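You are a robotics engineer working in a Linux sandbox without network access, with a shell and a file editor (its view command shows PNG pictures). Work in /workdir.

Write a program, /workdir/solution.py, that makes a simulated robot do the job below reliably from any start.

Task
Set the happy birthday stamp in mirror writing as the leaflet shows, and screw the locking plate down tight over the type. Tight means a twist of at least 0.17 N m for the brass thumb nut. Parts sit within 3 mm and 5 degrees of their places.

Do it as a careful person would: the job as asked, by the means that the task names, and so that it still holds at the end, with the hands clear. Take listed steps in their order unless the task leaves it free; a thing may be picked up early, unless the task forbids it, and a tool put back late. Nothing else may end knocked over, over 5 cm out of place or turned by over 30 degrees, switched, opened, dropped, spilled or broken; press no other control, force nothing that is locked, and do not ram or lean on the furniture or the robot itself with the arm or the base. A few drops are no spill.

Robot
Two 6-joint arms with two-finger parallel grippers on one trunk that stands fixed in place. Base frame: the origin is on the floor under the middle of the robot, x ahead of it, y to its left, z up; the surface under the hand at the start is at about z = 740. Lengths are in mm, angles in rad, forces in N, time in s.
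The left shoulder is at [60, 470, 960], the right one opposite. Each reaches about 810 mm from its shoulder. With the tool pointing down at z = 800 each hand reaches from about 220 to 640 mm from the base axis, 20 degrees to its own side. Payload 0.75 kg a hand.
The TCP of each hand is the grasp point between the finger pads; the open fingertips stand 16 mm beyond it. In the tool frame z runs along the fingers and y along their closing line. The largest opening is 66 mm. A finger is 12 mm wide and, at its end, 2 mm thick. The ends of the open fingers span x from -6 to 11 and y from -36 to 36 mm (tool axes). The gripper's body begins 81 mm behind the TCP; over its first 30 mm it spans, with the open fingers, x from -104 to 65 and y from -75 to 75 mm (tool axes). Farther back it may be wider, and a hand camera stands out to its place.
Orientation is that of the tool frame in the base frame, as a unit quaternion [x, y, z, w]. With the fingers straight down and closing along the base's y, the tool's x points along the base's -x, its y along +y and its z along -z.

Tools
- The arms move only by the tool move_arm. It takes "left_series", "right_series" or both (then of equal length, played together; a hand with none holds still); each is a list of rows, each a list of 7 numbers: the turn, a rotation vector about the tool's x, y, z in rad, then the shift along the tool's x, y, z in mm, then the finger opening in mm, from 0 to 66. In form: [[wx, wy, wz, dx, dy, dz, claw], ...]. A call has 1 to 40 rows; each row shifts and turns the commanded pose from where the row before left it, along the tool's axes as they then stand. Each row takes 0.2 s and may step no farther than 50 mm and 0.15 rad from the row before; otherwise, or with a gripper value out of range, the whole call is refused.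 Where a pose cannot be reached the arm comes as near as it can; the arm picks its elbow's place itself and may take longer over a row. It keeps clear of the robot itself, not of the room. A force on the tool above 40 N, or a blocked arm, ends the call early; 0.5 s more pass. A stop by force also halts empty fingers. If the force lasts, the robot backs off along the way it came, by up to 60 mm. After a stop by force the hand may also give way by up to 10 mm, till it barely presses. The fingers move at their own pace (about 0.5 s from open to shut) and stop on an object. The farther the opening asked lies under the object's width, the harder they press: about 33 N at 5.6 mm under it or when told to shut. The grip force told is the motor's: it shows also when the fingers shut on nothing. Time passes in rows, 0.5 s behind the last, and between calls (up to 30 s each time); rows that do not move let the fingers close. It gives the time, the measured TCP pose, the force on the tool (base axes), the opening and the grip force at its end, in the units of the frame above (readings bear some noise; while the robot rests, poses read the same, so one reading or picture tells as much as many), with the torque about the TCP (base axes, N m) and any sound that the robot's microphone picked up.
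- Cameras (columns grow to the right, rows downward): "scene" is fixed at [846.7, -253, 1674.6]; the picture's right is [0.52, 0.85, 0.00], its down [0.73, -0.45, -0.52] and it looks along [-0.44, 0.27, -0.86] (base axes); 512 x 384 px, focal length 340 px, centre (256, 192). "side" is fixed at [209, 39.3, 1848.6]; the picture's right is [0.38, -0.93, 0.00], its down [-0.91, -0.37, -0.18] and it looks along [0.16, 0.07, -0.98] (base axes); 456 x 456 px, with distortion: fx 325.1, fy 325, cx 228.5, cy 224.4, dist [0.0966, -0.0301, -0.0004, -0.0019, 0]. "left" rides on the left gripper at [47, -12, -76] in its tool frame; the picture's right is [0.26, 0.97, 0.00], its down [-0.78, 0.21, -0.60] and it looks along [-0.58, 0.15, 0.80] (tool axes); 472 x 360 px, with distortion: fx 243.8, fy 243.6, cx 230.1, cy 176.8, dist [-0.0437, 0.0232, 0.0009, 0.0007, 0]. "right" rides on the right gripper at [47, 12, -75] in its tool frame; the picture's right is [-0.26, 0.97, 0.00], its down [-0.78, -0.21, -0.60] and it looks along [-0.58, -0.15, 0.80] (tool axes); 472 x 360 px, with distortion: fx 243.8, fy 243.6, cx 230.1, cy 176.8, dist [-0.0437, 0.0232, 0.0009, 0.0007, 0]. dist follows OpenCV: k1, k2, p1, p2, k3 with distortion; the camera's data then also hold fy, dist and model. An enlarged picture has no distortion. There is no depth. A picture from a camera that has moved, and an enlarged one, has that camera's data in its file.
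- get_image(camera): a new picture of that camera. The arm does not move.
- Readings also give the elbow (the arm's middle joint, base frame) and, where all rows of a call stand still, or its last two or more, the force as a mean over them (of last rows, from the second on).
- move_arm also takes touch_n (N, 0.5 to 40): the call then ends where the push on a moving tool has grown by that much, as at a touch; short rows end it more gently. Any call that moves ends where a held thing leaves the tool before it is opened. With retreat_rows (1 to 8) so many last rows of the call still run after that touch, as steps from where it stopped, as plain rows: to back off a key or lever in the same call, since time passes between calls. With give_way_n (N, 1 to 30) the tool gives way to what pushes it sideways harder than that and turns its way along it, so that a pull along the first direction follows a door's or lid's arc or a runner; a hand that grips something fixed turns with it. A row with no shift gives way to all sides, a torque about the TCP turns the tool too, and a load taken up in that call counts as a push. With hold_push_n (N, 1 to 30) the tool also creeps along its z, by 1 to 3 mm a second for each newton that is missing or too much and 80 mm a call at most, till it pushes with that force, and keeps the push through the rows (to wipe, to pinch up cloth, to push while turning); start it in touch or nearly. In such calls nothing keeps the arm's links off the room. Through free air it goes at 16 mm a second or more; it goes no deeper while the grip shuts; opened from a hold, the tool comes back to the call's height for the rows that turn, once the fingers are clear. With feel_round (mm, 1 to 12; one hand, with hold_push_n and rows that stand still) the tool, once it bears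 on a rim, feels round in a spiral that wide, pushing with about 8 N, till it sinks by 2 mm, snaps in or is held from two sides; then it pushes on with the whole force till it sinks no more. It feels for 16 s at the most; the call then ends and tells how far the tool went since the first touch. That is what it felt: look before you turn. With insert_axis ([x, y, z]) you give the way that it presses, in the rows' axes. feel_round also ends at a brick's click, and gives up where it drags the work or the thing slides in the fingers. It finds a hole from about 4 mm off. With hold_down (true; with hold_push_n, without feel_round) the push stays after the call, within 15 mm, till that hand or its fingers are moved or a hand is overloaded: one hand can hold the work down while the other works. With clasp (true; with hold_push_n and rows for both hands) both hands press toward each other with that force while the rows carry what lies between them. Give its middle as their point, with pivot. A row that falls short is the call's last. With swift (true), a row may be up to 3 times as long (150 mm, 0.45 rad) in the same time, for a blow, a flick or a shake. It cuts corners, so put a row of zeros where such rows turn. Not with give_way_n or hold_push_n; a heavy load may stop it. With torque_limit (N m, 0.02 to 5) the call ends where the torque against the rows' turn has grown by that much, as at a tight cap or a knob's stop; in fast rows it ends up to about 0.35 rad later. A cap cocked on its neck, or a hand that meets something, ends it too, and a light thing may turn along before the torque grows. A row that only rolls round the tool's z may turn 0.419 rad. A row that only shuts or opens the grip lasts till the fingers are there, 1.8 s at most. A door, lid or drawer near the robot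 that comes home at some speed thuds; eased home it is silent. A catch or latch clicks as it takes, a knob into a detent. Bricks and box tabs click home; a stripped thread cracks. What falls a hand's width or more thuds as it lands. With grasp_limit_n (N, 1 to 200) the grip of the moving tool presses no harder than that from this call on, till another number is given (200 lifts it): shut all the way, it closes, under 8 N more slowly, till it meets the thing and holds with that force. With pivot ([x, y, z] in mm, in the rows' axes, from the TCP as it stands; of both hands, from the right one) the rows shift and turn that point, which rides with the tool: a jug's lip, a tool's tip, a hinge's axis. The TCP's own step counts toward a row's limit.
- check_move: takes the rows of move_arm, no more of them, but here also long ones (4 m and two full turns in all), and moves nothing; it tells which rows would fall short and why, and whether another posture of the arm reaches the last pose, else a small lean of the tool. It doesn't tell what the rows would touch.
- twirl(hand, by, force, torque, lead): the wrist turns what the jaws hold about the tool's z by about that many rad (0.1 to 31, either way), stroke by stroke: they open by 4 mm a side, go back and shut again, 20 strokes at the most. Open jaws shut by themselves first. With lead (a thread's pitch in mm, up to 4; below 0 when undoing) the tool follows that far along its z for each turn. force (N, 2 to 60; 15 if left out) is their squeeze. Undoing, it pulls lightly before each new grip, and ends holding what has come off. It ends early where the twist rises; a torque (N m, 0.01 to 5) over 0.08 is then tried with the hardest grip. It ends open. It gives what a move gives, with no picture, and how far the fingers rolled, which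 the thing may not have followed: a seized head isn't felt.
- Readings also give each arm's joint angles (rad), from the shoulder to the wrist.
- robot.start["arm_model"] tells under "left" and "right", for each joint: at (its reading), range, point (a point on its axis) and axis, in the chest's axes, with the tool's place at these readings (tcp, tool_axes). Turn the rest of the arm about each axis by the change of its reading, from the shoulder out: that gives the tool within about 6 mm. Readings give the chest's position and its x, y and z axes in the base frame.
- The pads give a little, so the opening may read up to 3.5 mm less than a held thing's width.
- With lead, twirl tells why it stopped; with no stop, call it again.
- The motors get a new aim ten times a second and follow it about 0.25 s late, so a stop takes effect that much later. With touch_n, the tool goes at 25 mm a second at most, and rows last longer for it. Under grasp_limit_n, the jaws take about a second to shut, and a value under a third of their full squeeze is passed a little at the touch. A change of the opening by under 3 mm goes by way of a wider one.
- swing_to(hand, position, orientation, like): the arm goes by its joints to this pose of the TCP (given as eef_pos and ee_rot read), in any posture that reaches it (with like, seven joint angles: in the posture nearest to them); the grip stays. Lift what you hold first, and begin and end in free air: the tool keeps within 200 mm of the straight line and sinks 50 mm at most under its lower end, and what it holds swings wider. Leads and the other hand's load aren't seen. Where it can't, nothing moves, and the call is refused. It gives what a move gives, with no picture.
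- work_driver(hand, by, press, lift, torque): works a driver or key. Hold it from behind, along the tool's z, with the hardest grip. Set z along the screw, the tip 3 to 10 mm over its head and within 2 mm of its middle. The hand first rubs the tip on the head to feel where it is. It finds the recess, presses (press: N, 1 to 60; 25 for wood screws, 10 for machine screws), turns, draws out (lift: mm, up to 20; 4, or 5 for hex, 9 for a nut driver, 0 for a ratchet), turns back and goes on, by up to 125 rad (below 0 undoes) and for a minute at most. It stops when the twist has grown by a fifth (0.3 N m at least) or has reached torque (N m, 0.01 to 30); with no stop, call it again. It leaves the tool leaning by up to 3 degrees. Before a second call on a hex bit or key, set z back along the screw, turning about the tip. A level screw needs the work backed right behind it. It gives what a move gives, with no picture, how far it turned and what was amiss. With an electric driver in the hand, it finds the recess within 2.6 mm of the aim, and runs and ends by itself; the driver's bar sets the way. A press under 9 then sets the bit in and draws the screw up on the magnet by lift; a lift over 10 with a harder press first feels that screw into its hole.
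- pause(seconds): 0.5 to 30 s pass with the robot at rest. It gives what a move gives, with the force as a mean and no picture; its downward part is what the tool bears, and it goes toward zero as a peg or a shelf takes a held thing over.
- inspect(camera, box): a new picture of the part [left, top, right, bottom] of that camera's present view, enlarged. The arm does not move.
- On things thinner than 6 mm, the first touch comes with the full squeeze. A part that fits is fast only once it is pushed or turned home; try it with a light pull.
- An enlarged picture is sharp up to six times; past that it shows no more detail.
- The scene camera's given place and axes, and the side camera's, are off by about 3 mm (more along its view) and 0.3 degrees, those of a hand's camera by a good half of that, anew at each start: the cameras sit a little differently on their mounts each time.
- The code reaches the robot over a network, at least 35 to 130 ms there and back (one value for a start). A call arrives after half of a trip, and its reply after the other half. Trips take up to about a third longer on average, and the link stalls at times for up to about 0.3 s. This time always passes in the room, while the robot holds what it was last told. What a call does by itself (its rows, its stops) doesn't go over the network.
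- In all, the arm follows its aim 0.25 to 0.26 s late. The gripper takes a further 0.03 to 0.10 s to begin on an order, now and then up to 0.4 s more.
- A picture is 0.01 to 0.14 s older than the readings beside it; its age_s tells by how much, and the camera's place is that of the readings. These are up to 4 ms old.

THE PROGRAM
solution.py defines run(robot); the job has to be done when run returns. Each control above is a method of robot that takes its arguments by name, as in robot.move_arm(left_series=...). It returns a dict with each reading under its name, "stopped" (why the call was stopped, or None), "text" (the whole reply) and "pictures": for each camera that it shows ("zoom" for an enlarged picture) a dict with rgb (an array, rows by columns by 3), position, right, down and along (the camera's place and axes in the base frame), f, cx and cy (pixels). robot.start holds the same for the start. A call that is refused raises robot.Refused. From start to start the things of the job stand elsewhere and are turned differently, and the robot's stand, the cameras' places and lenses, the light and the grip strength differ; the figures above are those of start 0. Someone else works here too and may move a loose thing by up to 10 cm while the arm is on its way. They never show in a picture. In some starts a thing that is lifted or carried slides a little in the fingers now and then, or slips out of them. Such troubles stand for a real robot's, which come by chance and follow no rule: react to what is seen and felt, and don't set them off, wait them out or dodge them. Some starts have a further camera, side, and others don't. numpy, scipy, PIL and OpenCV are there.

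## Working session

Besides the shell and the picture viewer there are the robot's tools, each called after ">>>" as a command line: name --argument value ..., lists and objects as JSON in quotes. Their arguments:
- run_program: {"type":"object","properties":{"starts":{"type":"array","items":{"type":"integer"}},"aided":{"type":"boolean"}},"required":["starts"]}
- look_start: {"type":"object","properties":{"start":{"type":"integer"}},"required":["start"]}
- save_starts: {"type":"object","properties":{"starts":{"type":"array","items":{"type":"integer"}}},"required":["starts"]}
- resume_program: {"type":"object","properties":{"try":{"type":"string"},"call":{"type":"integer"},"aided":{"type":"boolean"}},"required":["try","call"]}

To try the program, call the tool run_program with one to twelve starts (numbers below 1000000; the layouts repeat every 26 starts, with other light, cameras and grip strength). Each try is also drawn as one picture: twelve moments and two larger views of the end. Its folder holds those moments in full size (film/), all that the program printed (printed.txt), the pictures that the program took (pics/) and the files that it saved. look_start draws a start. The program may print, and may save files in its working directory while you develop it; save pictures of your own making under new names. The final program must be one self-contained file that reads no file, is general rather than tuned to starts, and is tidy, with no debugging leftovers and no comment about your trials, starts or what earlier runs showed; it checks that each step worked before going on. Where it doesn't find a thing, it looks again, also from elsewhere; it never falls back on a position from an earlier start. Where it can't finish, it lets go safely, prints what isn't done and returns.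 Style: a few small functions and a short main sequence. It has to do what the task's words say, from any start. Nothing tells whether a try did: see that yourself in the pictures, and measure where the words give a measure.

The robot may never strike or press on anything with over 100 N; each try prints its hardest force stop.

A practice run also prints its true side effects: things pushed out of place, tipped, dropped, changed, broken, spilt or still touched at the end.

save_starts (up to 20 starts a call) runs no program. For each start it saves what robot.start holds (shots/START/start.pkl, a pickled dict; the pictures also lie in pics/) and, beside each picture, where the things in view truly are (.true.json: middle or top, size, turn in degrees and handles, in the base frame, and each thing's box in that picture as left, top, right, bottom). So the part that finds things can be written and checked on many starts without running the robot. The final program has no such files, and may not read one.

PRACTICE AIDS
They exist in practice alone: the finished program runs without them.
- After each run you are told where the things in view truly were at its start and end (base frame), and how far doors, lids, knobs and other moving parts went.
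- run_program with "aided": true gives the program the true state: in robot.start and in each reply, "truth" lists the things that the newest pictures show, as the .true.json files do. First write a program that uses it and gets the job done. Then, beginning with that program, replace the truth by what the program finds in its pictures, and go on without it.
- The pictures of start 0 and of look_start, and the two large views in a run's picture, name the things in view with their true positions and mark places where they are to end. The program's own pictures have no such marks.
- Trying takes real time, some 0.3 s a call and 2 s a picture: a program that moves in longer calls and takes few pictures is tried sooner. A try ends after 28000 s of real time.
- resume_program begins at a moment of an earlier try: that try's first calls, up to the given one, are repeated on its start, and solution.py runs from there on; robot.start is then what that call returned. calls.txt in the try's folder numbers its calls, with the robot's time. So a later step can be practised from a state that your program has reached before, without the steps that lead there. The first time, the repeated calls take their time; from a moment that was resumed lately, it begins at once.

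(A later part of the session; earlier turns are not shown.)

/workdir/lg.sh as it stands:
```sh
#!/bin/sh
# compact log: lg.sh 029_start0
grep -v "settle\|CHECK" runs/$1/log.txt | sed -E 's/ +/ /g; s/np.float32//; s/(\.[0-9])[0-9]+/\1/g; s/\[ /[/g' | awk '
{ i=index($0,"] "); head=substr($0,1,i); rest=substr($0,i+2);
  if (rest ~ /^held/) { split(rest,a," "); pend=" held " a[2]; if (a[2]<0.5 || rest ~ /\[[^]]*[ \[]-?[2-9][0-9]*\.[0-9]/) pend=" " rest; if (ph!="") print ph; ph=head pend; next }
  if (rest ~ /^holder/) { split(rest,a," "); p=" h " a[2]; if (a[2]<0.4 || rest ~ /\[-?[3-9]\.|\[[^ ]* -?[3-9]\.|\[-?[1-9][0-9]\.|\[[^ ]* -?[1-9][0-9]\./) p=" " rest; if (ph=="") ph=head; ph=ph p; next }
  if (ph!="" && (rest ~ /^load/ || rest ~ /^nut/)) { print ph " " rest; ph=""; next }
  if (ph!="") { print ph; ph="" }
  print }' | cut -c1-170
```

>>> run_program --starts '[39,27,41,2,30,34,45,32,33,18,55,62]'

```text
start 39: the program ran to its end; ended at 1380 s after 669 calls; force stops 0; side effects: none; picture: runs/040_start39/film.png
truly, at the start (base frame, mm): greeting stamp holder middle [460.0, -15.0, 768.0], turned -90.0 degrees; leaf type middle [384.0, -97.0, 766.0], turned 160.0 degrees; flower type middle [558.0, 372.0, 757.0], turned -68.0 degrees; letter h type middle [333.0, 155.0, 766.0], turned -162.0 degrees; letter a type middle [635.0, 138.0, 766.0], turned -169.0 degrees; letter p type middle [318.0, -351.0, 757.0], turned -149.0 degrees; letter p type middle [640.0, 203.0, 766.0], turned 49.0 degrees; letter y type middle [309.0, 23.0, 757.0], turned 3.0 degrees; flower type middle [454.0, 184.0, 766.0], turned 38.0 degrees; leaf type middle [573.0, 267.0, 766.0], turned 0.0 degrees; letter b type middle [541.0, -210.0, 766.0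], turned 145.0 degrees; letter i type middle [340.0, -172.0, 766.0], turned 106.0 degrees; letter r type middle [500.0, 210.0, 766.0], turned -22.0 degrees; letter t type middle [358.0, -57.0, 766.0], turned 119.0 degrees; letter h type middle [305.0, -130.0, 757.0], turned 84.0 degrees; letter d type middle [586.0, 317.0, 766.0], turned 103.0 degrees
truly, at the end (base frame, mm): greeting stamp holder middle [456.0, -13.0, 768.0], turned -93.0 degrees; leaf type middle [470.0, -81.0, 778.0], turned -93.0 degrees; flower type middle [476.0, 37.0, 778.0], turned -93.0 degrees; letter h type middle [440.0, -4.0, 778.0], turned -93.0 degrees; letter a type middle [441.0, 31.0, 778.0], turned -93.0 degrees; letter p type middle [473.0, -14.0, 778.0], turned -93.0 degrees; letter p type middle [474.0, 3.0, 778.0], turned -93.0 degrees; letter y type middle [475.0, 20.0, 778.0], turned -93.0 degrees; flower type middle [471.0, -64.0, 778.0], turned -93.0 degrees; leaf type middle [477.0, 55.0, 778.0], turned -93.0 degrees; letter b type middle [436.0, -71.0, 778.0], turned -93.0 degrees; letter i type middle [437.0, -54.0, 778.0], turned -93.0 degrees; letter r type middle [438.0, -37.0, 778.0], turned -93.0 degrees; letter t type middle [439.0, -20.0, 778.0], turned -93.0 degrees; letter h type middle [471.0, -48.0, 778.0], turned 87.0 degrees; letter d type middle [441.0, 13.0, 778.0], turned -93.0 degrees
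DONE
cpu 282 t 1379.6

start 27: the program ran to its end; ended at 1531 s after 807 calls; force stops 0; side effects: none; picture: runs/040_start27/film.png
truly, at the start (base frame, mm): greeting stamp holder middle [510.0, 35.0, 768.0], turned -90.0 degrees; leaf type middle [623.0, 234.0, 766.0], turned 100.0 degrees; flower type middle [640.0, 299.0, 766.0], turned -125.0 degrees; letter h type middle [581.0, 172.0, 766.0], turned -47.0 degrees; letter a type middle [520.0, 199.0, 766.0], turned 73.0 degrees; letter p type middle [422.0, 117.0, 766.0], turned 57.0 degrees; letter p type middle [356.0, 136.0, 757.0], turned -178.0 degrees; letter y type middle [421.0, 78.0, 766.0], turned -133.0 degrees; flower type middle [587.0, 275.0, 766.0], turned -27.0 degrees; leaf type middle [583.0, -27.0, 766.0], turned 102.0 degrees; letter b type middle [611.0, -349.0, 757.0], turned 178.0 degrees; letter i type middle [639.0, -238.0, 766.0], turned -131.0 degrees; letter r type middle [458.0, 435.0, 757.0], turned -43.0 degrees; letter t type middle [400.0, -232.0, 766.0], turned -40.0 degrees; letter h type middle [429.0, -114.0, 766.0], turned 119.0 degrees; letter d type middle [725.0, 298.0, 747.0], turned 38.0 degrees
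truly, at the end (base frame, mm): greeting stamp holder middle [484.0, 36.0, 768.0], turned -99.0 degrees; leaf type middle [512.0, 100.0, 778.0], turned 81.0 degrees; flower type middle [509.0, 83.0, 778.0], turned 81.0 degrees; letter h type middle [496.0, -1.0, 778.0], turned -99.0 degrees; letter a type middle [499.0, 16.0, 778.0], turned -99.0 degrees; letter p type middle [504.0, 50.0, 778.0], turned -99.0 degrees; letter p type middle [502.0, 33.0, 778.0], turned -99.0 degrees; letter y type middle [507.0, 66.0, 778.0], turned -99.0 degrees; flower type middle [494.0, -17.0, 778.0], turned -99.0 degrees; leaf type middle [491.0, -34.0, 778.0], turned 81.0 degrees; letter b type middle [459.0, -20.0, 778.0], turned -99.0 degrees; letter i type middle [462.0, -3.0, 778.0], turned -99.0 degrees; letter r type middle [464.0, 13.0, 778.0], turned -99.0 degrees; letter t type middle [467.0, 30.0, 778.0], turned -99.0 degrees; letter h type middle [469.0, 47.0, 778.0], turned 81.0 degrees; letter d type middle [472.0, 64.0, 778.0], turned -99.0 degrees
DONE
cpu 297 t 1531.4

start 41: the program ran to its end; ended at 1594 s after 748 calls; force stops 0; side effects: none; picture: runs/040_start41/film.png
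truly, at the start (base frame, mm): greeting stamp holder middle [482.0, 100.0, 768.0], turned 88.0 degrees; leaf type middle [380.0, 319.0, 766.0], turned 57.0 degrees; flower type middle [347.0, 197.0, 766.0], turned 89.0 degrees; letter h type middle [300.0, 71.0, 757.0], turned -144.0 degrees; letter a type middle [391.0, 204.0, 766.0], turned -114.0 degrees; letter p type middle [363.0, -74.0, 766.0], turned -115.0 degrees; letter p type middle [617.0, 354.0, 757.0], turned -73.0 degrees; letter y type middle [632.0, -197.0, 766.0], turned -125.0 degrees; flower type middle [365.0, 104.0, 766.0], turned -69.0 degrees; leaf type middle [532.0, 402.0, 757.0], turned 153.0 degrees; letter b type middle [615.0, -273.0, 766.0], turned -11.0 degrees; letter i type middle [430.0, -351.0, 766.0], turned 71.0 degrees; letter r type middle [403.0, 396.0, 757.0], turned 15.0 degrees; letter t type middle [304.0, -82.0, 757.0], turned -165.0 degrees; letter h type middle [571.0, -326.0, 766.0], turned -92.0 degrees; letter d type middle [558.0, 203.0, 766.0], turned 76.0 degrees
truly, at the end (base frame, mm): greeting stamp holder middle [437.0, 100.0, 768.0], turned 73.0 degrees; leaf type middle [440.0, 170.0, 778.0], turned 73.0 degrees; flower type middle [436.0, 154.0, 778.0], turned 73.0 degrees; letter h type middle [431.0, 138.0, 778.0], turned 73.0 degrees; letter a type middle [426.0, 121.0, 778.0], turned 73.0 degrees; letter p type middle [416.0, 89.0, 778.0], turned 73.0 degrees; letter p type middle [421.0, 105.0, 778.0], turned 73.0 degrees; letter y type middle [411.0, 72.0, 778.0], turned 73.0 degrees; flower type middle [406.0, 56.0, 778.0], turned -107.0 degrees; leaf type middle [401.0, 40.0, 778.0], turned 73.0 degrees; letter b type middle [470.0, 152.0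, 778.0], turned 73.0 degrees; letter i type middle [466.0, 136.0, 778.0], turned -107.0 degrees; letter r type middle [461.0, 120.0, 778.0], turned 73.0 degrees; letter t type middle [456.0, 103.0, 778.0], turned 73.0 degrees; letter h type middle [451.0, 87.0, 778.0], turned -107.0 degrees; letter d type middle [446.0, 71.0, 778.0], turned 73.0 degrees
DONE
cpu 335 t 1594.2

start 2: the program ran to its end; ended at 2077 s after 1050 calls; force stops 0; side effects: type holder on the floor; type leaf1 on the floor; type flower2 on the floor; type h3 on the floor; type a4 on the floor; type p5 on the floor; picture: runs/040_start2/film.png
truly, at the start (base frame, mm): greeting stamp holder middle [460.0, 35.0, 768.0], turned -90.0 degrees; leaf type middle [347.0, 275.0, 766.0], turned 169.0 degrees; flower type middle [546.0, 333.0, 766.0], turned -41.0 degrees; letter h type middle [339.0, 211.0, 766.0], turned -34.0 degrees; letter a type middle [391.0, 453.0, 757.0], turned -160.0 degrees; letter p type middle [556.0, -269.0, 766.0], turned 146.0 degrees; letter p type middle [337.0, 92.0, 766.0], turned 82.0 degrees; letter y type middle [344.0, -194.0, 766.0], turned 56.0 degrees; flower type middle [518.0, -32.0, 766.0], turned 13.0 degrees; leaf type middle [511.0, 433.0, 757.0], turned -103.0 degrees; letter b type middle [413.0, -317.0, 757.0], turned -73.0 degrees; letter i type middle [536.0, 26.0, 766.0], turned 105.0 degrees; letter r type middle [607.0, 284.0, 766.0], turned 25.0 degrees; letter t type middle [303.0, -45.0, 757.0], turned 55.0 degrees; letter h type middle [548.0, -170.0, 766.0], turned -23.0 degrees; letter d type middle [390.0, 166.0, 766.0], turned -65.0 degrees
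truly, at the end (base frame, mm): greeting stamp holder middle [378.0, -63.0, 19.0], turned -162.0 degrees; leaf type middle [319.0, -102.0, 29.0], turned 18.0 degrees; flower type middle [432.0, -64.0, 29.0], turned 18.0 degrees; letter h type middle [351.0, -91.0, 29.0], turned 18.0 degrees; letter a type middle [368.0, -85.0, 29.0], turned -162.0 degrees; letter p type middle [399.0, -74.0, 29.0], turned -162.0 degrees; letter p type middle [383.0, -80.0, 29.0], turned -162.0 degrees; letter y type middle [429.0, -28.0, 29.0], turned -162.0 degrees; flower type middle [334.0, -96.0, 29.0], turned 19.0 degrees; leaf type middle [448.0, -58.0, 29.0], turned 18.0 degrees; letter b type middle [316.0, -65.0, 29.0], turned -162.0 degrees; letter i type middle [332.0, -60.0, 29.0], turned 17.0 degrees; letter r type middle [349.0, -55.0, 29.0], turned -162.0 degrees; letter t type middle [365.0, -50.0, 29.0], turned -163.0 degrees; letter h type middle [381.0, -44.0, 29.0], turned 18.0 degrees; letter d type middle [397.0, -39.0, 29.0], turned -162.0 degrees
GAVEUP the holder got away
GAVEUP the holder is not to be seen
GAVEUP the holder is not to be seen
GAVEUP the holder is not to be seen
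cpu 498 t 2077.0

start 30: the program ran to its end; ended at 1419 s after 712 calls; force stops 0; side effects: none; picture: runs/040_start30/film.png
truly, at the start (base frame, mm): greeting stamp holder middle [460.0, 35.0, 768.0], turned -90.0 degrees; leaf type middle [539.0, 245.0, 766.0], turned 76.0 degrees; flower type middle [339.0, 141.0, 766.0], turned -43.0 degrees; letter h type middle [409.0, 417.0, 757.0], turned 92.0 degrees; letter a type middle [505.0, 371.0, 766.0], turned 101.0 degrees; letter p type middle [399.0, 14.0, 766.0], turned 39.0 degrees; letter p type middle [394.0, 365.0, 766.0], turned 18.0 degrees; letter y type middle [429.0, -153.0, 766.0], turned -68.0 degrees; flower type middle [446.0, 462.0, 757.0], turned -86.0 degrees; leaf type middle [408.0, 250.0, 766.0], turned 165.0 degrees; letter b type middle [407.0, -346.0, 749.0], turned -173.0 degrees; letter i type middle [631.0, -140.0, 766.0], turned -119.0 degrees; letter r type middle [529.0, 6.0, 766.0], turned -173.0 degrees; letter t type middle [643.0, -28.0, 766.0], turned -171.0 degrees; letter h type middle [528.0, -273.0, 766.0], turned 155.0 degrees; letter d type middle [300.0, 246.0, 757.0], turned 129.0 degrees
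truly, at the end (base frame, mm): greeting stamp holder middle [453.0, 43.0, 768.0], turned -93.0 degrees; leaf type middle [473.0, 110.0, 778.0], turned -93.0 degrees; flower type middle [468.0, -8.0, 778.0], turned -93.0 degrees; letter h type middle [469.0, 9.0, 778.0], turned -93.0 degrees; letter a type middle [469.0, 25.0, 778.0], turned -93.0 degrees; letter p type middle [471.0, 59.0, 778.0], turned -93.0 degrees; letter p type middle [470.0, 42.0, 778.0], turned -93.0 degrees; letter y type middle [472.0, 77.0, 778.0], turned -93.0 degrees; flower type middle [473.0, 93.0, 778.0], turned 87.0 degrees; leaf type middle [467.0, -25.0, 778.0], turned 87.0 degrees; letter b type middle [434.0, -15.0, 778.0], turned -93.0 degrees; letter i type middle [434.0, 2.0, 778.0], turned -93.0 degrees; letter r type middle [435.0, 18.0, 778.0], turned -93.0 degrees; letter t type middle [436.0, 35.0, 778.0], turned -93.0 degrees; letter h type middle [437.0, 52.0, 778.0], turned -93.0 degrees; letter d type middle [437.0, 69.0, 778.0], turned -93.0 degrees
DONE
cpu 293 t 1419.1

start 34: the program ran to its end; ended at 1387 s after 681 calls; force stops 0; side effects: none; picture: runs/040_start34/film.png
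truly, at the start (base frame, mm): greeting stamp holder middle [460.0, -15.0, 768.0], turned -90.0 degrees; leaf type middle [365.0, 94.0, 766.0], turned -166.0 degrees; flower type middle [521.0, 265.0, 766.0], turned -123.0 degrees; letter h type middle [520.0, 358.0, 747.0], turned -69.0 degrees; letter a type middle [525.0, 393.0, 757.0], turned -171.0 degrees; letter p type middle [375.0, 49.0, 766.0], turned -34.0 degrees; letter p type middle [626.0, 293.0, 766.0], turned 153.0 degrees; letter y type middle [374.0, 2.0, 766.0], turned 59.0 degrees; flower type middle [400.0, -92.0, 766.0], turned 7.0 degrees; leaf type middle [337.0, -55.0, 766.0], turned 136.0 degrees; letter b type middle [338.0, -139.0, 766.0], turned 143.0 degrees; letter i type middle [350.0, -296.0, 766.0], turned 117.0 degrees; letter r type middle [471.0, 239.0, 766.0], turned -65.0 degrees; letter t type middle [386.0, -150.0, 766.0], turned -25.0 degrees; letter h type middle [336.0, -413.0, 757.0], turned 69.0 degrees; letter d type middle [388.0, 360.0, 757.0], turned -100.0 degrees
truly, at the end (base frame, mm): greeting stamp holder middle [458.0, -15.0, 768.0], turned -92.0 degrees; leaf type middle [477.0, 53.0, 778.0], turned -92.0 degrees; flower type middle [477.0, 36.0, 778.0], turned -92.0 degrees; letter h type middle [441.0, -5.0, 778.0], turned -92.0 degrees; letter a type middle [443.0, 29.0, 778.0], turned -92.0 degrees; letter p type middle [475.0, -15.0, 778.0], turned -92.0 degrees; letter p type middle [476.0, 2.0, 778.0], turned -92.0 degrees; letter y type middle [476.0, 19.0, 778.0], turned -92.0 degrees; flower type middle [473.0, -66.0, 778.0], turned -92.0 degrees; leaf type middle [473.0, -83.0, 778.0], turned -92.0 degrees; letter b type middle [439.0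, -73.0, 778.0], turned -92.0 degrees; letter i type middle [440.0, -56.0, 778.0], turned -92.0 degrees; letter r type middle [440.0, -39.0, 778.0], turned -92.0 degrees; letter t type middle [441.0, -22.0, 778.0], turned -92.0 degrees; letter h type middle [474.0, -49.0, 778.0], turned -92.0 degrees; letter d type middle [442.0, 12.0, 778.0], turned -92.0 degrees
DONE
cpu 260 t 1386.6

start 45: the program ran to its end; ended at 1418 s after 730 calls; force stops 0; side effects: none; picture: runs/040_start45/film.png
truly, at the start (base frame, mm): greeting stamp holder middle [460.0, 85.0, 768.0], turned -90.0 degrees; leaf type middle [557.0, 315.0, 766.0], turned -24.0 degrees; flower type middle [398.0, 128.0, 766.0], turned -160.0 degrees; letter h type middle [628.0, 382.0, 766.0], turned 133.0 degrees; letter a type middle [389.0, 418.0, 766.0], turned 166.0 degrees; letter p type middle [406.0, -143.0, 766.0], turned -40.0 degrees; letter p type middle [660.0, 452.0, 757.0], turned 0.0 degrees; letter y type middle [563.0, -147.0, 766.0], turned 76.0 degrees; flower type middle [297.0, 57.0, 757.0], turned -36.0 degrees; leaf type middle [562.0, 385.0, 766.0], turned -46.0 degrees; letter b type middle [526.0, 40.0, 766.0], turned 38.0 degrees; letter i type middle [608.0, -159.0, 766.0], turned 9.0 degrees; letter r type middle [534.0, 158.0, 766.0], turned -145.0 degrees; letter t type middle [479.0, -142.0, 766.0], turned -102.0 degrees; letter h type middle [611.0, -119.0, 766.0], turned 22.0 degrees; letter d type middle [524.0, 473.0, 757.0], turned -62.0 degrees
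truly, at the end (base frame, mm): greeting stamp holder middle [436.0, 91.0, 768.0], turned -98.0 degrees; leaf type middle [463.0, 156.0, 778.0], turned -98.0 degrees; flower type middle [446.0, 38.0, 778.0], turned 82.0 degrees; letter h type middle [449.0, 55.0, 778.0], turned 82.0 degrees; letter a type middle [451.0, 72.0, 778.0], turned -98.0 degrees; letter p type middle [456.0, 106.0, 778.0], turned -98.0 degrees; letter p type middle [453.0, 89.0, 778.0], turned -98.0 degrees; letter y type middle [428.0, 152.0, 778.0], turned -98.0 degrees; flower type middle [461.0, 139.0, 778.0], turned -98.0 degrees; leaf type middle [444.0, 22.0, 778.0], turned -98.0 degrees; letter b type middle [412.0, 35.0, 778.0], turned -98.0 degrees; letter i type middle [414.0, 52.0, 778.0], turned 82.0 degrees; letter r type middle [416.0, 68.0, 778.0], turned -98.0 degrees; letter t type middle [419.0, 85.0, 778.0], turned -98.0 degrees; letter h type middle [421.0, 102.0, 778.0], turned -98.0 degrees; letter d type middle [423.0, 119.0, 778.0], turned -98.0 degrees
DONE
cpu 273 t 1418.3

start 32: the program ran to its end; ended at 2175 s after 1160 calls; force stops 0; side effects: none; picture: runs/040_start32/film.png
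truly, at the start (base frame, mm): greeting stamp holder middle [460.0, 35.0, 768.0], turned -90.0 degrees; leaf type middle [347.0, 307.0, 766.0], turned 9.0 degrees; flower type middle [620.0, 341.0, 766.0], turned 138.0 degrees; letter h type middle [399.0, 465.0, 757.0], turned -31.0 degrees; letter a type middle [357.0, 365.0, 766.0], turned 67.0 degrees; letter p type middle [537.0, 42.0, 766.0], turned 90.0 degrees; letter p type middle [394.0, 285.0, 766.0], turned 141.0 degrees; letter y type middle [387.0, -18.0, 766.0], turned 9.0 degrees; flower type middle [298.0, 186.0, 747.0], turned -114.0 degrees; leaf type middle [299.0, -56.0, 757.0], turned -99.0 degrees; letter b type middle [348.0, -55.0, 766.0], turned -64.0 degrees; letter i type middle [443.0, -380.0, 757.0], turned 136.0 degrees; letter r type middle [469.0, 388.0, 757.0], turned 166.0 degrees; letter t type middle [299.0, -196.0, 757.0], turned -34.0 degrees; letter h type middle [638.0, -129.0, 766.0], turned 122.0 degrees; letter d type middle [618.0, 192.0, 766.0], turned -116.0 degrees
truly, at the end (base frame, mm): greeting stamp holder middle [455.0, 26.0, 768.0], turned -92.0 degrees; leaf type middle [474.0, 94.0, 778.0], turned -92.0 degrees; flower type middle [471.0, -25.0, 778.0], turned 88.0 degrees; letter h type middle [471.0, -8.0, 778.0], turned 88.0 degrees; letter a type middle [471.0, 9.0, 778.0], turned -92.0 degrees; letter p type middle [472.0, 43.0, 778.0], turned -92.0 degrees; letter p type middle [472.0, 26.0, 778.0], turned -92.0 degrees; letter y type middle [473.0, 60.0, 778.0], turned -92.0 degrees; flower type middle [473.0, 77.0, 778.0], turned 88.0 degrees; leaf type middle [470.0, -42.0, 778.0], turned -92.0 degrees; letter b type middle [436.0, -32.0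, 778.0], turned -92.0 degrees; letter i type middle [437.0, -16.0, 778.0], turned 88.0 degrees; letter r type middle [437.0, 1.0, 778.0], turned -92.0 degrees; letter t type middle [438.0, 19.0, 778.0], turned -92.0 degrees; letter h type middle [438.0, 35.0, 778.0], turned 88.0 degrees; letter d type middle [439.0, 52.0, 778.0], turned -92.0 degrees
GAVEUP the I could not be taken
DONE
cpu 475 t 2174.8

start 33: the program ran to its end; ended at 1476 s after 706 calls; force stops 0; side effects: none; picture: runs/040_start33/film.png
truly, at the start (base frame, mm): greeting stamp holder middle [397.0, -36.0, 768.0], turned -101.0 degrees; leaf type middle [423.0, 270.0, 766.0], turned -135.0 degrees; flower type middle [458.0, 196.0, 766.0], turned -76.0 degrees; letter h type middle [317.0, 210.0, 757.0], turned -175.0 degrees; letter a type middle [329.0, 362.0, 757.0], turned -133.0 degrees; letter p type middle [548.0, -194.0, 766.0], turned -5.0 degrees; letter p type middle [436.0, 354.0, 747.0], turned -174.0 degrees; letter y type middle [527.0, 7.0, 766.0], turned -95.0 degrees; flower type middle [300.0, 81.0, 757.0], turned 43.0 degrees; leaf type middle [601.0, 223.0, 766.0], turned -50.0 degrees; letter b type middle [449.0, -341.0, 766.0], turned -23.0 degrees; letter i type middle [452.0, -232.0, 766.0], turned 127.0 degrees; letter r type middle [591.0, 286.0, 766.0], turned -21.0 degrees; letter t type middle [515.0, -142.0, 766.0], turned -178.0 degrees; letter h type middle [504.0, -391.0, 757.0], turned 12.0 degrees; letter d type middle [684.0, 259.0, 747.0], turned 51.0 degrees
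truly, at the end (base frame, mm): greeting stamp holder middle [394.0, -37.0, 768.0], turned -101.0 degrees; leaf type middle [398.0, -106.0, 778.0], turned 79.0 degrees; flower type middle [420.0, 10.0, 778.0], turned -100.0 degrees; letter h type middle [379.0, -25.0, 778.0], turned 79.0 degrees; letter a type middle [385.0, 8.0, 778.0], turned -101.0 degrees; letter p type middle [411.0, -40.0, 778.0], turned -101.0 degrees; letter p type middle [414.0, -23.0, 778.0], turned -101.0 degrees; letter y type middle [388.0, 25.0, 778.0], turned -101.0 degrees; flower type middle [401.0, -90.0, 778.0], turned -101.0 degrees; leaf type middle [423.0, 27.0, 778.0], turned -100.0 degrees; letter b type middle [366.0, -92.0, 778.0], turned -101.0 degrees; letter i type middle [369.0, -75.0, 778.0], turned -101.0 degrees; letter r type middle [373.0, -58.0, 778.0], turned -101.0 degrees; letter t type middle [376.0, -42.0, 778.0], turned -101.0 degrees; letter h type middle [404.0, -73.0, 778.0], turned -101.0 degrees; letter d type middle [382.0, -8.0, 778.0], turned -101.0 degrees
DONE
cpu 297 t 1475.9

start 18: the program ran to its end; ended at 1647 s after 826 calls; force stops 0; side effects: none; picture: runs/040_start18/film.png
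truly, at the start (base frame, mm): greeting stamp holder middle [460.0, 35.0, 768.0], turned -90.0 degrees; leaf type middle [301.0, 366.0, 757.0], turned 148.0 degrees; flower type middle [309.0, 151.0, 757.0], turned -12.0 degrees; letter h type middle [378.0, 284.0, 766.0], turned -3.0 degrees; letter a type middle [300.0, -7.0, 747.0], turned -25.0 degrees; letter p type middle [314.0, -177.0, 757.0], turned -69.0 degrees; letter p type middle [502.0, 437.0, 757.0], turned 61.0 degrees; letter y type middle [440.0, -294.0, 766.0], turned -63.0 degrees; flower type middle [397.0, 406.0, 747.0], turned -70.0 degrees; leaf type middle [532.0, 106.0, 766.0], turned 30.0 degrees; letter b type middle [358.0, -96.0, 766.0], turned 164.0 degrees; letter i type middle [634.0, -130.0, 766.0], turned -157.0 degrees; letter r type middle [628.0, 256.0, 766.0], turned 161.0 degrees; letter t type middle [380.0, 147.0, 766.0], turned 104.0 degrees; letter h type middle [688.0, -215.0, 749.0], turned 108.0 degrees; letter d type middle [351.0, 327.0, 766.0], turned -12.0 degrees
truly, at the end (base frame, mm): greeting stamp holder middle [457.0, 38.0, 768.0], turned -93.0 degrees; leaf type middle [478.0, 105.0, 778.0], turned -93.0 degrees; flower type middle [472.0, -13.0, 778.0], turned 87.0 degrees; letter h type middle [472.0, 4.0, 778.0], turned 87.0 degrees; letter a type middle [443.0, 81.0, 778.0], turned -93.0 degrees; letter p type middle [475.0, 54.0, 778.0], turned -93.0 degrees; letter p type middle [474.0, 37.0, 778.0], turned -93.0 degrees; letter y type middle [443.0, 98.0, 778.0], turned -93.0 degrees; flower type middle [477.0, 88.0, 778.0], turned -93.0 degrees; leaf type middle [471.0, -30.0, 778.0], turned 87.0 degrees; letter b type middle [437.0, -20.0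, 778.0], turned -93.0 degrees; letter i type middle [438.0, -3.0, 778.0], turned -93.0 degrees; letter r type middle [439.0, 14.0, 778.0], turned -93.0 degrees; letter t type middle [440.0, 31.0, 778.0], turned -93.0 degrees; letter h type middle [441.0, 48.0, 778.0], turned -93.0 degrees; letter d type middle [441.0, 64.0, 778.0], turned -93.0 degrees
DONE
cpu 325 t 1646.9

start 55: the program ran to its end; ended at 4717 s after 1385 calls; force stops 0; side effects: none; picture: runs/040_start55/film.png
truly, at the start (base frame, mm): greeting stamp holder middle [460.0, 35.0, 768.0], turned -90.0 degrees; leaf type middle [552.0, 221.0, 766.0], turned 177.0 degrees; flower type middle [546.0, 335.0, 766.0], turned -180.0 degrees; letter h type middle [376.0, 148.0, 766.0], turned -53.0 degrees; letter a type middle [360.0, 435.0, 757.0], turned 30.0 degrees; letter p type middle [502.0, -206.0, 766.0], turned -110.0 degrees; letter p type middle [304.0, 186.0, 757.0], turned -25.0 degrees; letter y type middle [470.0, -297.0, 766.0], turned -168.0 degrees; flower type middle [642.0, 289.0, 766.0], turned -138.0 degrees; leaf type middle [365.0, 30.0, 766.0], turned -25.0 degrees; letter b type middle [299.0, -228.0, 757.0], turned -51.0 degrees; letter i type middle [434.0, -162.0, 766.0], turned -40.0 degrees; letter r type middle [559.0, 283.0, 766.0], turned 61.0 degrees; letter t type middle [518.0, -250.0, 766.0], turned 24.0 degrees; letter h type middle [403.0, -345.0, 757.0], turned -26.0 degrees; letter d type middle [478.0, 214.0, 766.0], turned -9.0 degrees
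truly, at the end (base frame, mm): greeting stamp holder middle [461.0, 42.0, 768.0], turned -89.0 degrees; leaf type middle [477.0, 110.0, 778.0], turned -89.0 degrees; flower type middle [479.0, -8.0, 778.0], turned 91.0 degrees; letter h type middle [479.0, 8.0, 778.0], turned -89.0 degrees; letter a type middle [478.0, 25.0, 778.0], turned -89.0 degrees; letter p type middle [478.0, 59.0, 778.0], turned -89.0 degrees; letter p type middle [478.0, 42.0, 778.0], turned -89.0 degrees; letter y type middle [478.0, 76.0, 778.0], turned -89.0 degrees; flower type middle [477.0, 94.0, 778.0], turned 91.0 degrees; leaf type middle [480.0, -26.0, 778.0], turned 91.0 degrees; letter b type middle [446.0, -18.0, 778.0], turned -89.0 degrees; letter i type middle [446.0, -1.0, 778.0], turned -89.0 degrees; letter r type middle [445.0, 16.0, 778.0], turned -89.0 degrees; letter t type middle [445.0, 33.0, 778.0], turned -89.0 degrees; letter h type middle [445.0, 50.0, 778.0], turned -89.0 degrees; letter d type middle [444.0, 67.0, 778.0], turned -89.0 degrees
GAVEUP no A is to be seen
GAVEUP no A is to be seen
GAVEUP no A is to be seen
GAVEUP no A is to be seen
cpu 2783 t 4717.4

start 62: the program ran to its end; ended at 1339 s after 682 calls; force stops 0; side effects: none; picture: runs/040_start62/film.png
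truly, at the start (base frame, mm): greeting stamp holder middle [460.0, -15.0, 768.0], turned -90.0 degrees; leaf type middle [554.0, 359.0, 757.0], turned 5.0 degrees; flower type middle [602.0, 175.0, 766.0], turned -86.0 degrees; letter h type middle [629.0, 278.0, 766.0], turned -125.0 degrees; letter a type middle [470.0, 155.0, 766.0], turned -32.0 degrees; letter p type middle [434.0, -225.0, 766.0], turned 56.0 degrees; letter p type middle [564.0, 196.0, 766.0], turned -105.0 degrees; letter y type middle [359.0, -71.0, 766.0], turned -29.0 degrees; flower type middle [342.0, 359.0, 749.0], turned 178.0 degrees; leaf type middle [321.0, 375.0, 757.0], turned -120.0 degrees; letter b type middle [351.0, -121.0, 766.0], turned -88.0 degrees; letter i type middle [392.0, 71.0, 766.0], turned -10.0 degrees; letter r type middle [642.0, 204.0, 766.0], turned 3.0 degrees; letter t type middle [368.0, -387.0, 747.0], turned -29.0 degrees; letter h type middle [628.0, -208.0, 766.0], turned 16.0 degrees; letter d type middle [447.0, 368.0, 757.0], turned 148.0 degrees
truly, at the end (base frame, mm): greeting stamp holder middle [452.0, -15.0, 768.0], turned -90.0 degrees; leaf type middle [469.0, 53.0, 778.0], turned -90.0 degrees; flower type middle [469.0, -66.0, 778.0], turned -90.0 degrees; letter h type middle [435.0, -6.0, 778.0], turned 90.0 degrees; letter a type middle [435.0, 28.0, 778.0], turned -90.0 degrees; letter p type middle [469.0, -15.0, 778.0], turned -90.0 degrees; letter p type middle [469.0, 2.0, 778.0], turned -90.0 degrees; letter y type middle [469.0, 19.0, 778.0], turned -90.0 degrees; flower type middle [469.0, 36.0, 778.0], turned -90.0 degrees; leaf type middle [469.0, -83.0, 778.0], turned 90.0 degrees; letter b type middle [435.0,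 -74.0, 778.0], turned -90.0 degrees; letter i type middle [435.0, -57.0, 778.0], turned 90.0 degrees; letter r type middle [435.0, -40.0, 778.0], turned -90.0 degrees; letter t type middle [435.0, -23.0, 778.0], turned -90.0 degrees; letter h type middle [469.0, -49.0, 778.0], turned 90.0 degrees; letter d type middle [435.0, 11.0, 778.0], turned -90.0 degrees
DONE
cpu 269 t 1339.3
```

```bash
cd /workdir; ./lg.sh 040_start2 | sed -n '/stud right/,$p' | cut -c1-150 | head -120
```

```text
[212 t1299 c639] stud right 23.4 2.4 120
[212 t1301 c641] h 0.4
[212 t1306 c643] stud left 23.5 -2.1 360
[212 t1307 c645] h 0.5 nut 0.6 [110.7 -1.1 23.5 0.3 -0.3 0.4] [11.7 3.8 20.1]
[213 t1312 c649] h 0.5 nut 0.6 [111.3 -0.7 22.7 -0.0 0.5 -0.1] [-0.2 0.1 21.4]
[214 t1322 c652] twist right 0 23.5 23.5 1.2 0.2 False
[214 t1323 c654] h 0.6 nut 0.6 [111.2 0.1 21.8 -0.2 0.5 1.1] [-1.7 -4.1 21.1]
[215 t1331 c657] stopped stopped in row 11 (right hand): the torque grew by the amount asked; the commanded pose is now the measured one
[215 t1332 c659] twist right 1 23.8 23.7 0.8 -0.1 True
[215 t1334 c661] holder 0.4 [-3.8 0.2 0.4 0.1 0.2 0.3 ] nut 0.5 [-110.7 -0.2 24.6 0.7 -0.2 -0.2] [-1.5 -0.0 19.5]
[216 t1339 c664] stopped stopped in row 4 (left hand): the torque grew by the amount asked; the commanded pose is now the measured one
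[216 t1340 c666] twist left 0 23.5 23.7 0.2 -0.1 True
[216 t1342 c668] h 0.6 nut 0.5 [111.3 0.1 21.7 -0.3 0.2 0.4] [-0.6 -2.9 21.2]
[217 t1348 c671] stopped stopped in row 5 (right hand): the torque grew by the amount asked; the commanded pose is now the measured one
[217 t1349 c673] twist right 0 23.5 23.8 0.3 -0.1 True
[217 t1350 c675] holder 0.5 [-3.6 -0.8 0.7 0.1 0.1 0. ] nut 0.6 [-110.7 -0.2 24.7 0.6 -0.5 0.0] [-2.2 -0.1 19.6]
[218 t1357 c678] twist left 0 23.8 23.9 1.3 0.0 False
[218 t1359 c680] h 0.5 nut 0.6 [-110.6 -0.1 24.5 -0.6 0.2 0.2] [0.9 -0.6 19.9]
[219 t1366 c683] twist left 1 24.1 24.1 1.3 0.1 False
[219 t1368 c685] h 0.5 nut 0.6 [-110.6 -0.2 24.0 -0.6 0.1 -0.3] [0.5 -0.1 20.3]
[220 t1375 c688] twist left 2 23.5 23.5 1.3 0.1 False
[220 t1377 c690] h 0.5 nut 0.6 [-110.8 -0.3 23.8 -0.6 0.2 0.2] [0.4 -0.2 20.7]
[221 t1385 c693] twist left 3 23.7 23.7 1.3 0.1 False
[221 t1386 c695] h 0.5 nut 0.6 [-110.8 0.2 24.2 -0.6 0.1 -0.1] [-0.5 -0.9 20.0]
[222 t1396 c698] twist left 4 23.9 23.1 1.3 0.1 False
[222 t1397 c700] h 0.4 nut 0.6 [-110.8 -0.2 23.6 0.5 0.0 0.6] [-0.7 -3.9 20.5]
[223 t1406 c703] twist left 5 23.9 22.4 1.3 0.1 False
[223 t1408 c705] h 0.4 nut 0.6 [-110.9 -0.3 23.3 0.7 -0.0 1.2 ] [-0.0 -3.0 19.7]
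[224 t1415 c708] stopped stopped in row 10 (left hand): the torque grew by the amount asked; the commanded pose is now the measured one
[224 t1416 c710] twist left 6 23.5 20.6 0.6 -0.1 True
[224 t1418 c712] h 0.5 nut 0.6 [-110.9 -0.3 23.4 0.3 0.3 -0.1] [-6.8 -5.4 19.8]
[225 t1425 c717] h 0.5 nut 0.5 [-110.6 -0.0 24.0 -0.3 0.0 0.0] [-0.2 0.5 18.2]
[226 t1433 c720] stopped stopped in row 14 (left hand): the torque grew by the amount asked; the commanded pose is now the measured one
[226 t1435 c722] twist left 7 23.9 22.6 1.2 -0.1 True
[226 t1436 c724] h 0.6 nut 0.5 [111.5 0.2 21.7 -0.4 0.3 1.1] [-1. 1.3 21.5]
[227 t1441 c727] stopped stopped in row 5 (right hand): the torque grew by the amount asked; the commanded pose is now the measured one
[227 t1443 c729] twist right 0 23.5 23.4 0.2 -0.2 True
[227 t1444 c731] holder 0.5 [-3.3 0. -0.1 0.1 0.2 -0.3] nut 0.5 [-110.6 -0.5 23.7 -0.0 0.2 0.3] [-2.3 -6.9 19.3]
[228 t1451 c736] h 0.5 nut 0.6 [-110.5 -0.0 24.7 -0.4 0.2 0.0] [0.1 0.6 19.6]
[229 t1456 c739] stopped stopped in row 4 (left hand): the torque grew by the amount asked; the commanded pose is now the measured one
[229 t1458 c741] twist left 0 23.5 23.6 0.1 -0.1 True
[229 t1459 c743] h 0.5 nut 0.6 [111.3 -0.0 22.2 -0.5 0.3 -0.1] [1.3 -0.7 20.6]
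[230 t1467 c746] stopped stopped in row 11 (right hand): the torque grew by the amount asked; the commanded pose is now the measured one
[230 t1468 c748] twist right 0 23.6 22.3 0.7 -0.4 True
[230 t1469 c750] h 0.4 nut 0.6 [-110.8 0.2 24.9 -0.5 0.2 1.0] [-1.4 -0.5 19.7]
[231 t1476 c753] stopped stopped in row 10 (left hand): the torque grew by the amount asked; the commanded pose is now the measured one
[231 t1477 c755] twist left 0 23.6 19.6 0.6 -0.1 True
[231 t1479 c757] h 0.5 nut 0.7 [-110.5 -0.6 23.8 0.5 0. -0.0] [-7.8 -5.3 20.7]
[232 t1484 c761] h 0.5 nut 0.6 [-110.5 -0.2 24.4 -0.6 0.1 0.3] [0.5 0.5 20.0]
[233 t1492 c764] twist left 1 23.7 22.7 1.2 0.1 False
[233 t1494 c766] h 0.5 nut 0.6 [-110.6 -0.4 23.8 0.6 -0.2 0.4 ] [-0.5 -2.8 20.8 ]
[234 t1501 c769] stopped stopped in row 9 (left hand): the torque grew by the amount asked; the commanded pose is now the measured one
[234 t1503 c771] twist left 2 23.8 20.5 0.6 -0.3 True
[234 t1504 c773] h 0.5 nut 0.6 [-110.5 -0.6 23.1 0.5 -0.0 -0.6] [-7.2 -4.9 19.9]
[235 t1511 c778] h 0.5 nut 0.6 [-110.6 -0.3 24.1 -0.4 0.3 0.3] [-0.3 -0.2 19.6]
[236 t1518 c781] twist left 3 23.6 9.1 1.2 0.0 False
[236 t1520 c783] h 0.5 nut 0.6 [-110.7 -0.6 23.6 0.6 0.0 1.0] [0.0 -3.0 20.5]
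[237 t1528 c786] twist left 4 23.6 23.6 1.3 0.1 False
[237 t1530 c788] h 0.5 nut 0.6 [-110.6 -0.2 24.2 -0.5 0.2 -0.2] [0.4 1.3 18.0]
[238 t1535 c791] stopped stopped in row 4 (left hand): the torque grew by the amount asked; the commanded pose is now the measured one
[238 t1536 c793] twist left 5 23.4 23.5 0.1 -0.1 True
[238 t1538 c795] holder 0.6 [3.5 -0.5 -0.2 0.0 -0.0 0.5] nut 0.6 [110.8 -0.1 22.6 -0.5 -0.2 -0.5] [-4.9 -5.5 20.4 ]
[239 t1544 c800] h 0.6 nut 0.6 [111.1 -0.1 22.1 -0.3 0.6 -0.0] [0. 1.4 20.8]
[240 t1551 c803] stopped stopped in row 11 (right hand): the torque grew by the amount asked; the commanded pose is now the measured one
[240 t1553 c805] twist right 0 23.8 23.8 0.7 -0.1 True
[240 t1554 c807] holder 0.3 [-8. 2.1 0.2 -0. -0.0 -1.1] nut 0.6 [-112.1 -0.2 24.5 -0.5 0.1 1.1] [-2.3 0.2 18.4]
[241 t1561 c810] stopped stopped in row 9 (left hand): the torque grew by the amount asked; the commanded pose is now the measured one
[241 t1562 c812] twist left 0 23.6 22.3 0.5 -0.1 True
[241 t1564 c814] h 0.6 nut 0.5 [111.2 0.0 21.8 0.0 0.8 -0.6] [3.8 2.5 21.3]
[242 t1571 c820] h 0.6 nut 0.6 [111.0 -0.1 22.6 -0.1 0.5 0.1] [-0.1 -1.8 20.5]
[243 t1578 c823] stopped stopped in row 7 (right hand): the torque grew by the amount asked; the commanded pose is now the measured one
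[243 t1579 c825] twist right 0 23.7 22.7 0.5 -0.2 True
[243 t1580 c827] h 0.5 nut 0.6 [-110.6 -0.5 23.8 0.7 -0.2 0.5] [-6.4 -3.7 19.3]
[244 t1586 c831] h 0.5 nut 0.6 [-110.6 -0.1 24.1 -0.4 0.2 0.0] [0.9 0.9 19.1]
[245 t1594 c834] twist left 0 23.6 11.6 1.2 -0.0 False
[245 t1596 c836] h 0.5 nut 0.6 [-110.8 -0.5 23.7 -0.1 0.6 1.5] [-0.6 -6.2 20.0]
[246 t1601 c840] h 0.5 nut 0.5 [-110.6 -0.5 23.9 -0.1 -0.1 -0.0] [-1.2 0.6 20.9]
[247 t1608 c843] stopped stopped in row 10 (left hand): the torque grew by the amount asked; the commanded pose is now the measured one
[247 t1610 c845] twist left 1 23.4 19.4 0.7 -0.0 True
[247 t1611 c847] h 0.5 nut 0.6 [-110.5 -0.6 23.7 0.6 -0.0 -0.3] [-7.4 -6.7 19.9]
[248 t1618 c852] h 0.5 nut 0.6 [-110.6 -0.2 24.2 -0.3 0.2 0.0] [-0.0 -1.1 18.7]
[249 t1625 c855] stopped stopped in row 9 (left hand): the torque grew by the amount asked; the commanded pose is now the measured one
[249 t1626 c857] twist left 2 23.5 20.8 0.7 -0.3 True
[249 t1628 c859] h 0.5 nut 0.6 [-110.4 -0.6 24. 0.5 -0.1 -0.3 ] [-6.7 -5.6 20.0]
[250 t1633 c863] h 0.5 nut 0.6 [-110.6 -0.4 24.0 -0.5 0.1 0.1] [-0.8 -0.5 20.2]
[251 t1640 c866] stopped stopped in row 10 (left hand): the torque grew by the amount asked; the commanded pose is now the measured one
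[251 t1642 c868] twist left 3 23.2 20.1 0.7 -0.4 True
[251 t1643 c870] h 0.5 nut 0.6 [-110.4 -0.5 24.0 0.5 0.0 -0.7] [-7.0 -6.0 19.7]
[252 t1650 c875] h 0.5 nut 0.6 [-110.7 -0.7 23.5 0.6 -0.5 0.2] [-0.8 0.0 20.6]
[253 t1654 c878] stopped stopped in row 4 (left hand): the torque grew by the amount asked; the commanded pose is now the measured one
[253 t1656 c880] twist left 4 23.6 23.7 0.1 -0.1 True
[253 t1657 c882] h 0.6 nut 0.6 [110.9 -0.1 22.6 -0.5 -0.1 -0.4] [-6.0 -2.5 20.3]
[254 t1662 c886] h 0.6 nut 0.6 [111.1 -0.0 22.4 -0.1 0.7 -0.0] [1.1 -0.2 20.6]
[255 t1668 c889] stopped stopped in row 7 (right hand): the torque grew by the amount asked; the commanded pose is now the measured one
[255 t1670 c891] twist right 0 23.7 23.7 0.4 -0.1 True
[255 t1671 c893] holder 0.5 [-3.1 -0.6 0.3 0.2 0.1 -0.8 ] nut 0.6 [-110.6 -0.3 24.2 -0.4 -0.0 0.8 ] [-1.7 -0.3 18.6]
[256 t1681 c896] stopped stopped in row 15 (left hand): the torque grew by the amount asked; the commanded pose is now the measured one
[256 t1682 c898] twist left 0 23.4 21.1 1.2 -0.1 True
[256 t1684 c900] holder 0.6 [-2.1 3.8 -0.1 -0.1 -0. 0.0] nut 0.5 [110.6 -0.4 23.1 0.3 0.1 -0.0] [-3.3 4.2 19.7]
[257 t1689 c904] h 0.6 nut 0.6 [111.2 -0.1 22.4 -0.3 0.4 -0.4] [-0.8 0.1 20.5]
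[258 t1694 c907] stopped stopped in row 3 (right hand): the torque grew by the amount asked; the commanded pose is now the measured one
[258 t1695 c909] twist right 0 23.8 23.3 0.0 -0.2 True
[258 t1695 c909] GAVEUP the holder got away
[258 t1713 c917] holder 0.6 [-3.1 0.3 1.4 -0.3 -0.1 0.0] h 0.7
[260 t1723 c920] has nut 0.7 [111.3 -0.1 26.0]
[260 t1729 c922] h 0.6
[260 t1733 c924] stud right 23.7 2.7 120
[260 t1737 c926] holder 0.1 [-0.3 -0.5 0.1 0.1 0.0 0.6] nut 0.1 [118.2 4.4 25.7 -0. 0.2 -0. ] [-0.8 7.4 17.4 ]
[261 t1741 c929] holder 0.1 [0.5 -0.5 0.1 -0.0 -0.0 0.3] nut 0.0 [109.9 5.5 21.6 -0.0 0.0 0. ] [7.9 0.9 35.0]
[262 t1745 c932] holder 0.1 [0.5 -0.1 0.0 -0.0 -0.0 0.1] nut 0.0 [111.1 3.0 23.9 -0.0 -0.1 0. ] [2.9 2.7 39.8]
[263 t1748 c935] holder 0.0 [0.3 -0.3 0.1 -0.1 -0.0 0.4] nut 0.0 [110.2 -0.3 26.3 -0.0 -0.0 0. ] [1.6 -1.5 38.0]
[264 t1752 c938] holder 0.0 [0.2 0.1 0.1 -0.0 -0.1 0.2] nut 0.0 [113.3 -0.9 25.6 0.2 0.0 -0. ] [-1.2 -0.0 37.8]
[265 t1756 c941] holder 0.0 [-0.1 -0.0 -0.0 -0.0 0.0 0.0] nut 0.0 [114.3 3.5 23.7 0. 0.0 -0. ] [1.0 3.2 39.5]
[266 t1760 c944] holder 0.0 [0.2 -0.2 0.0 -0.0 -0.0 0.0] nut 0.0 [114.4 3.1 23.8 -0.0 0.0 -0. ] [0.8 3.5 40.2]
[267 t1773 c950] holder 0.1 [7.9 -19.4 1.0 -0.0 0.0 6.2]
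[269 t1783 c953] locate holder 0.6 [377.9 33.6 747.6 -0.8 -0.5 -99.0]
[269 t1797 c956] h 0.6
[270 t1797 c956] has nut 0.8 [111.3 0.3 28.3]
[270 t1803 c958] h 0.6
[270 t1807 c960] stud right 23.8 2.7 120
```

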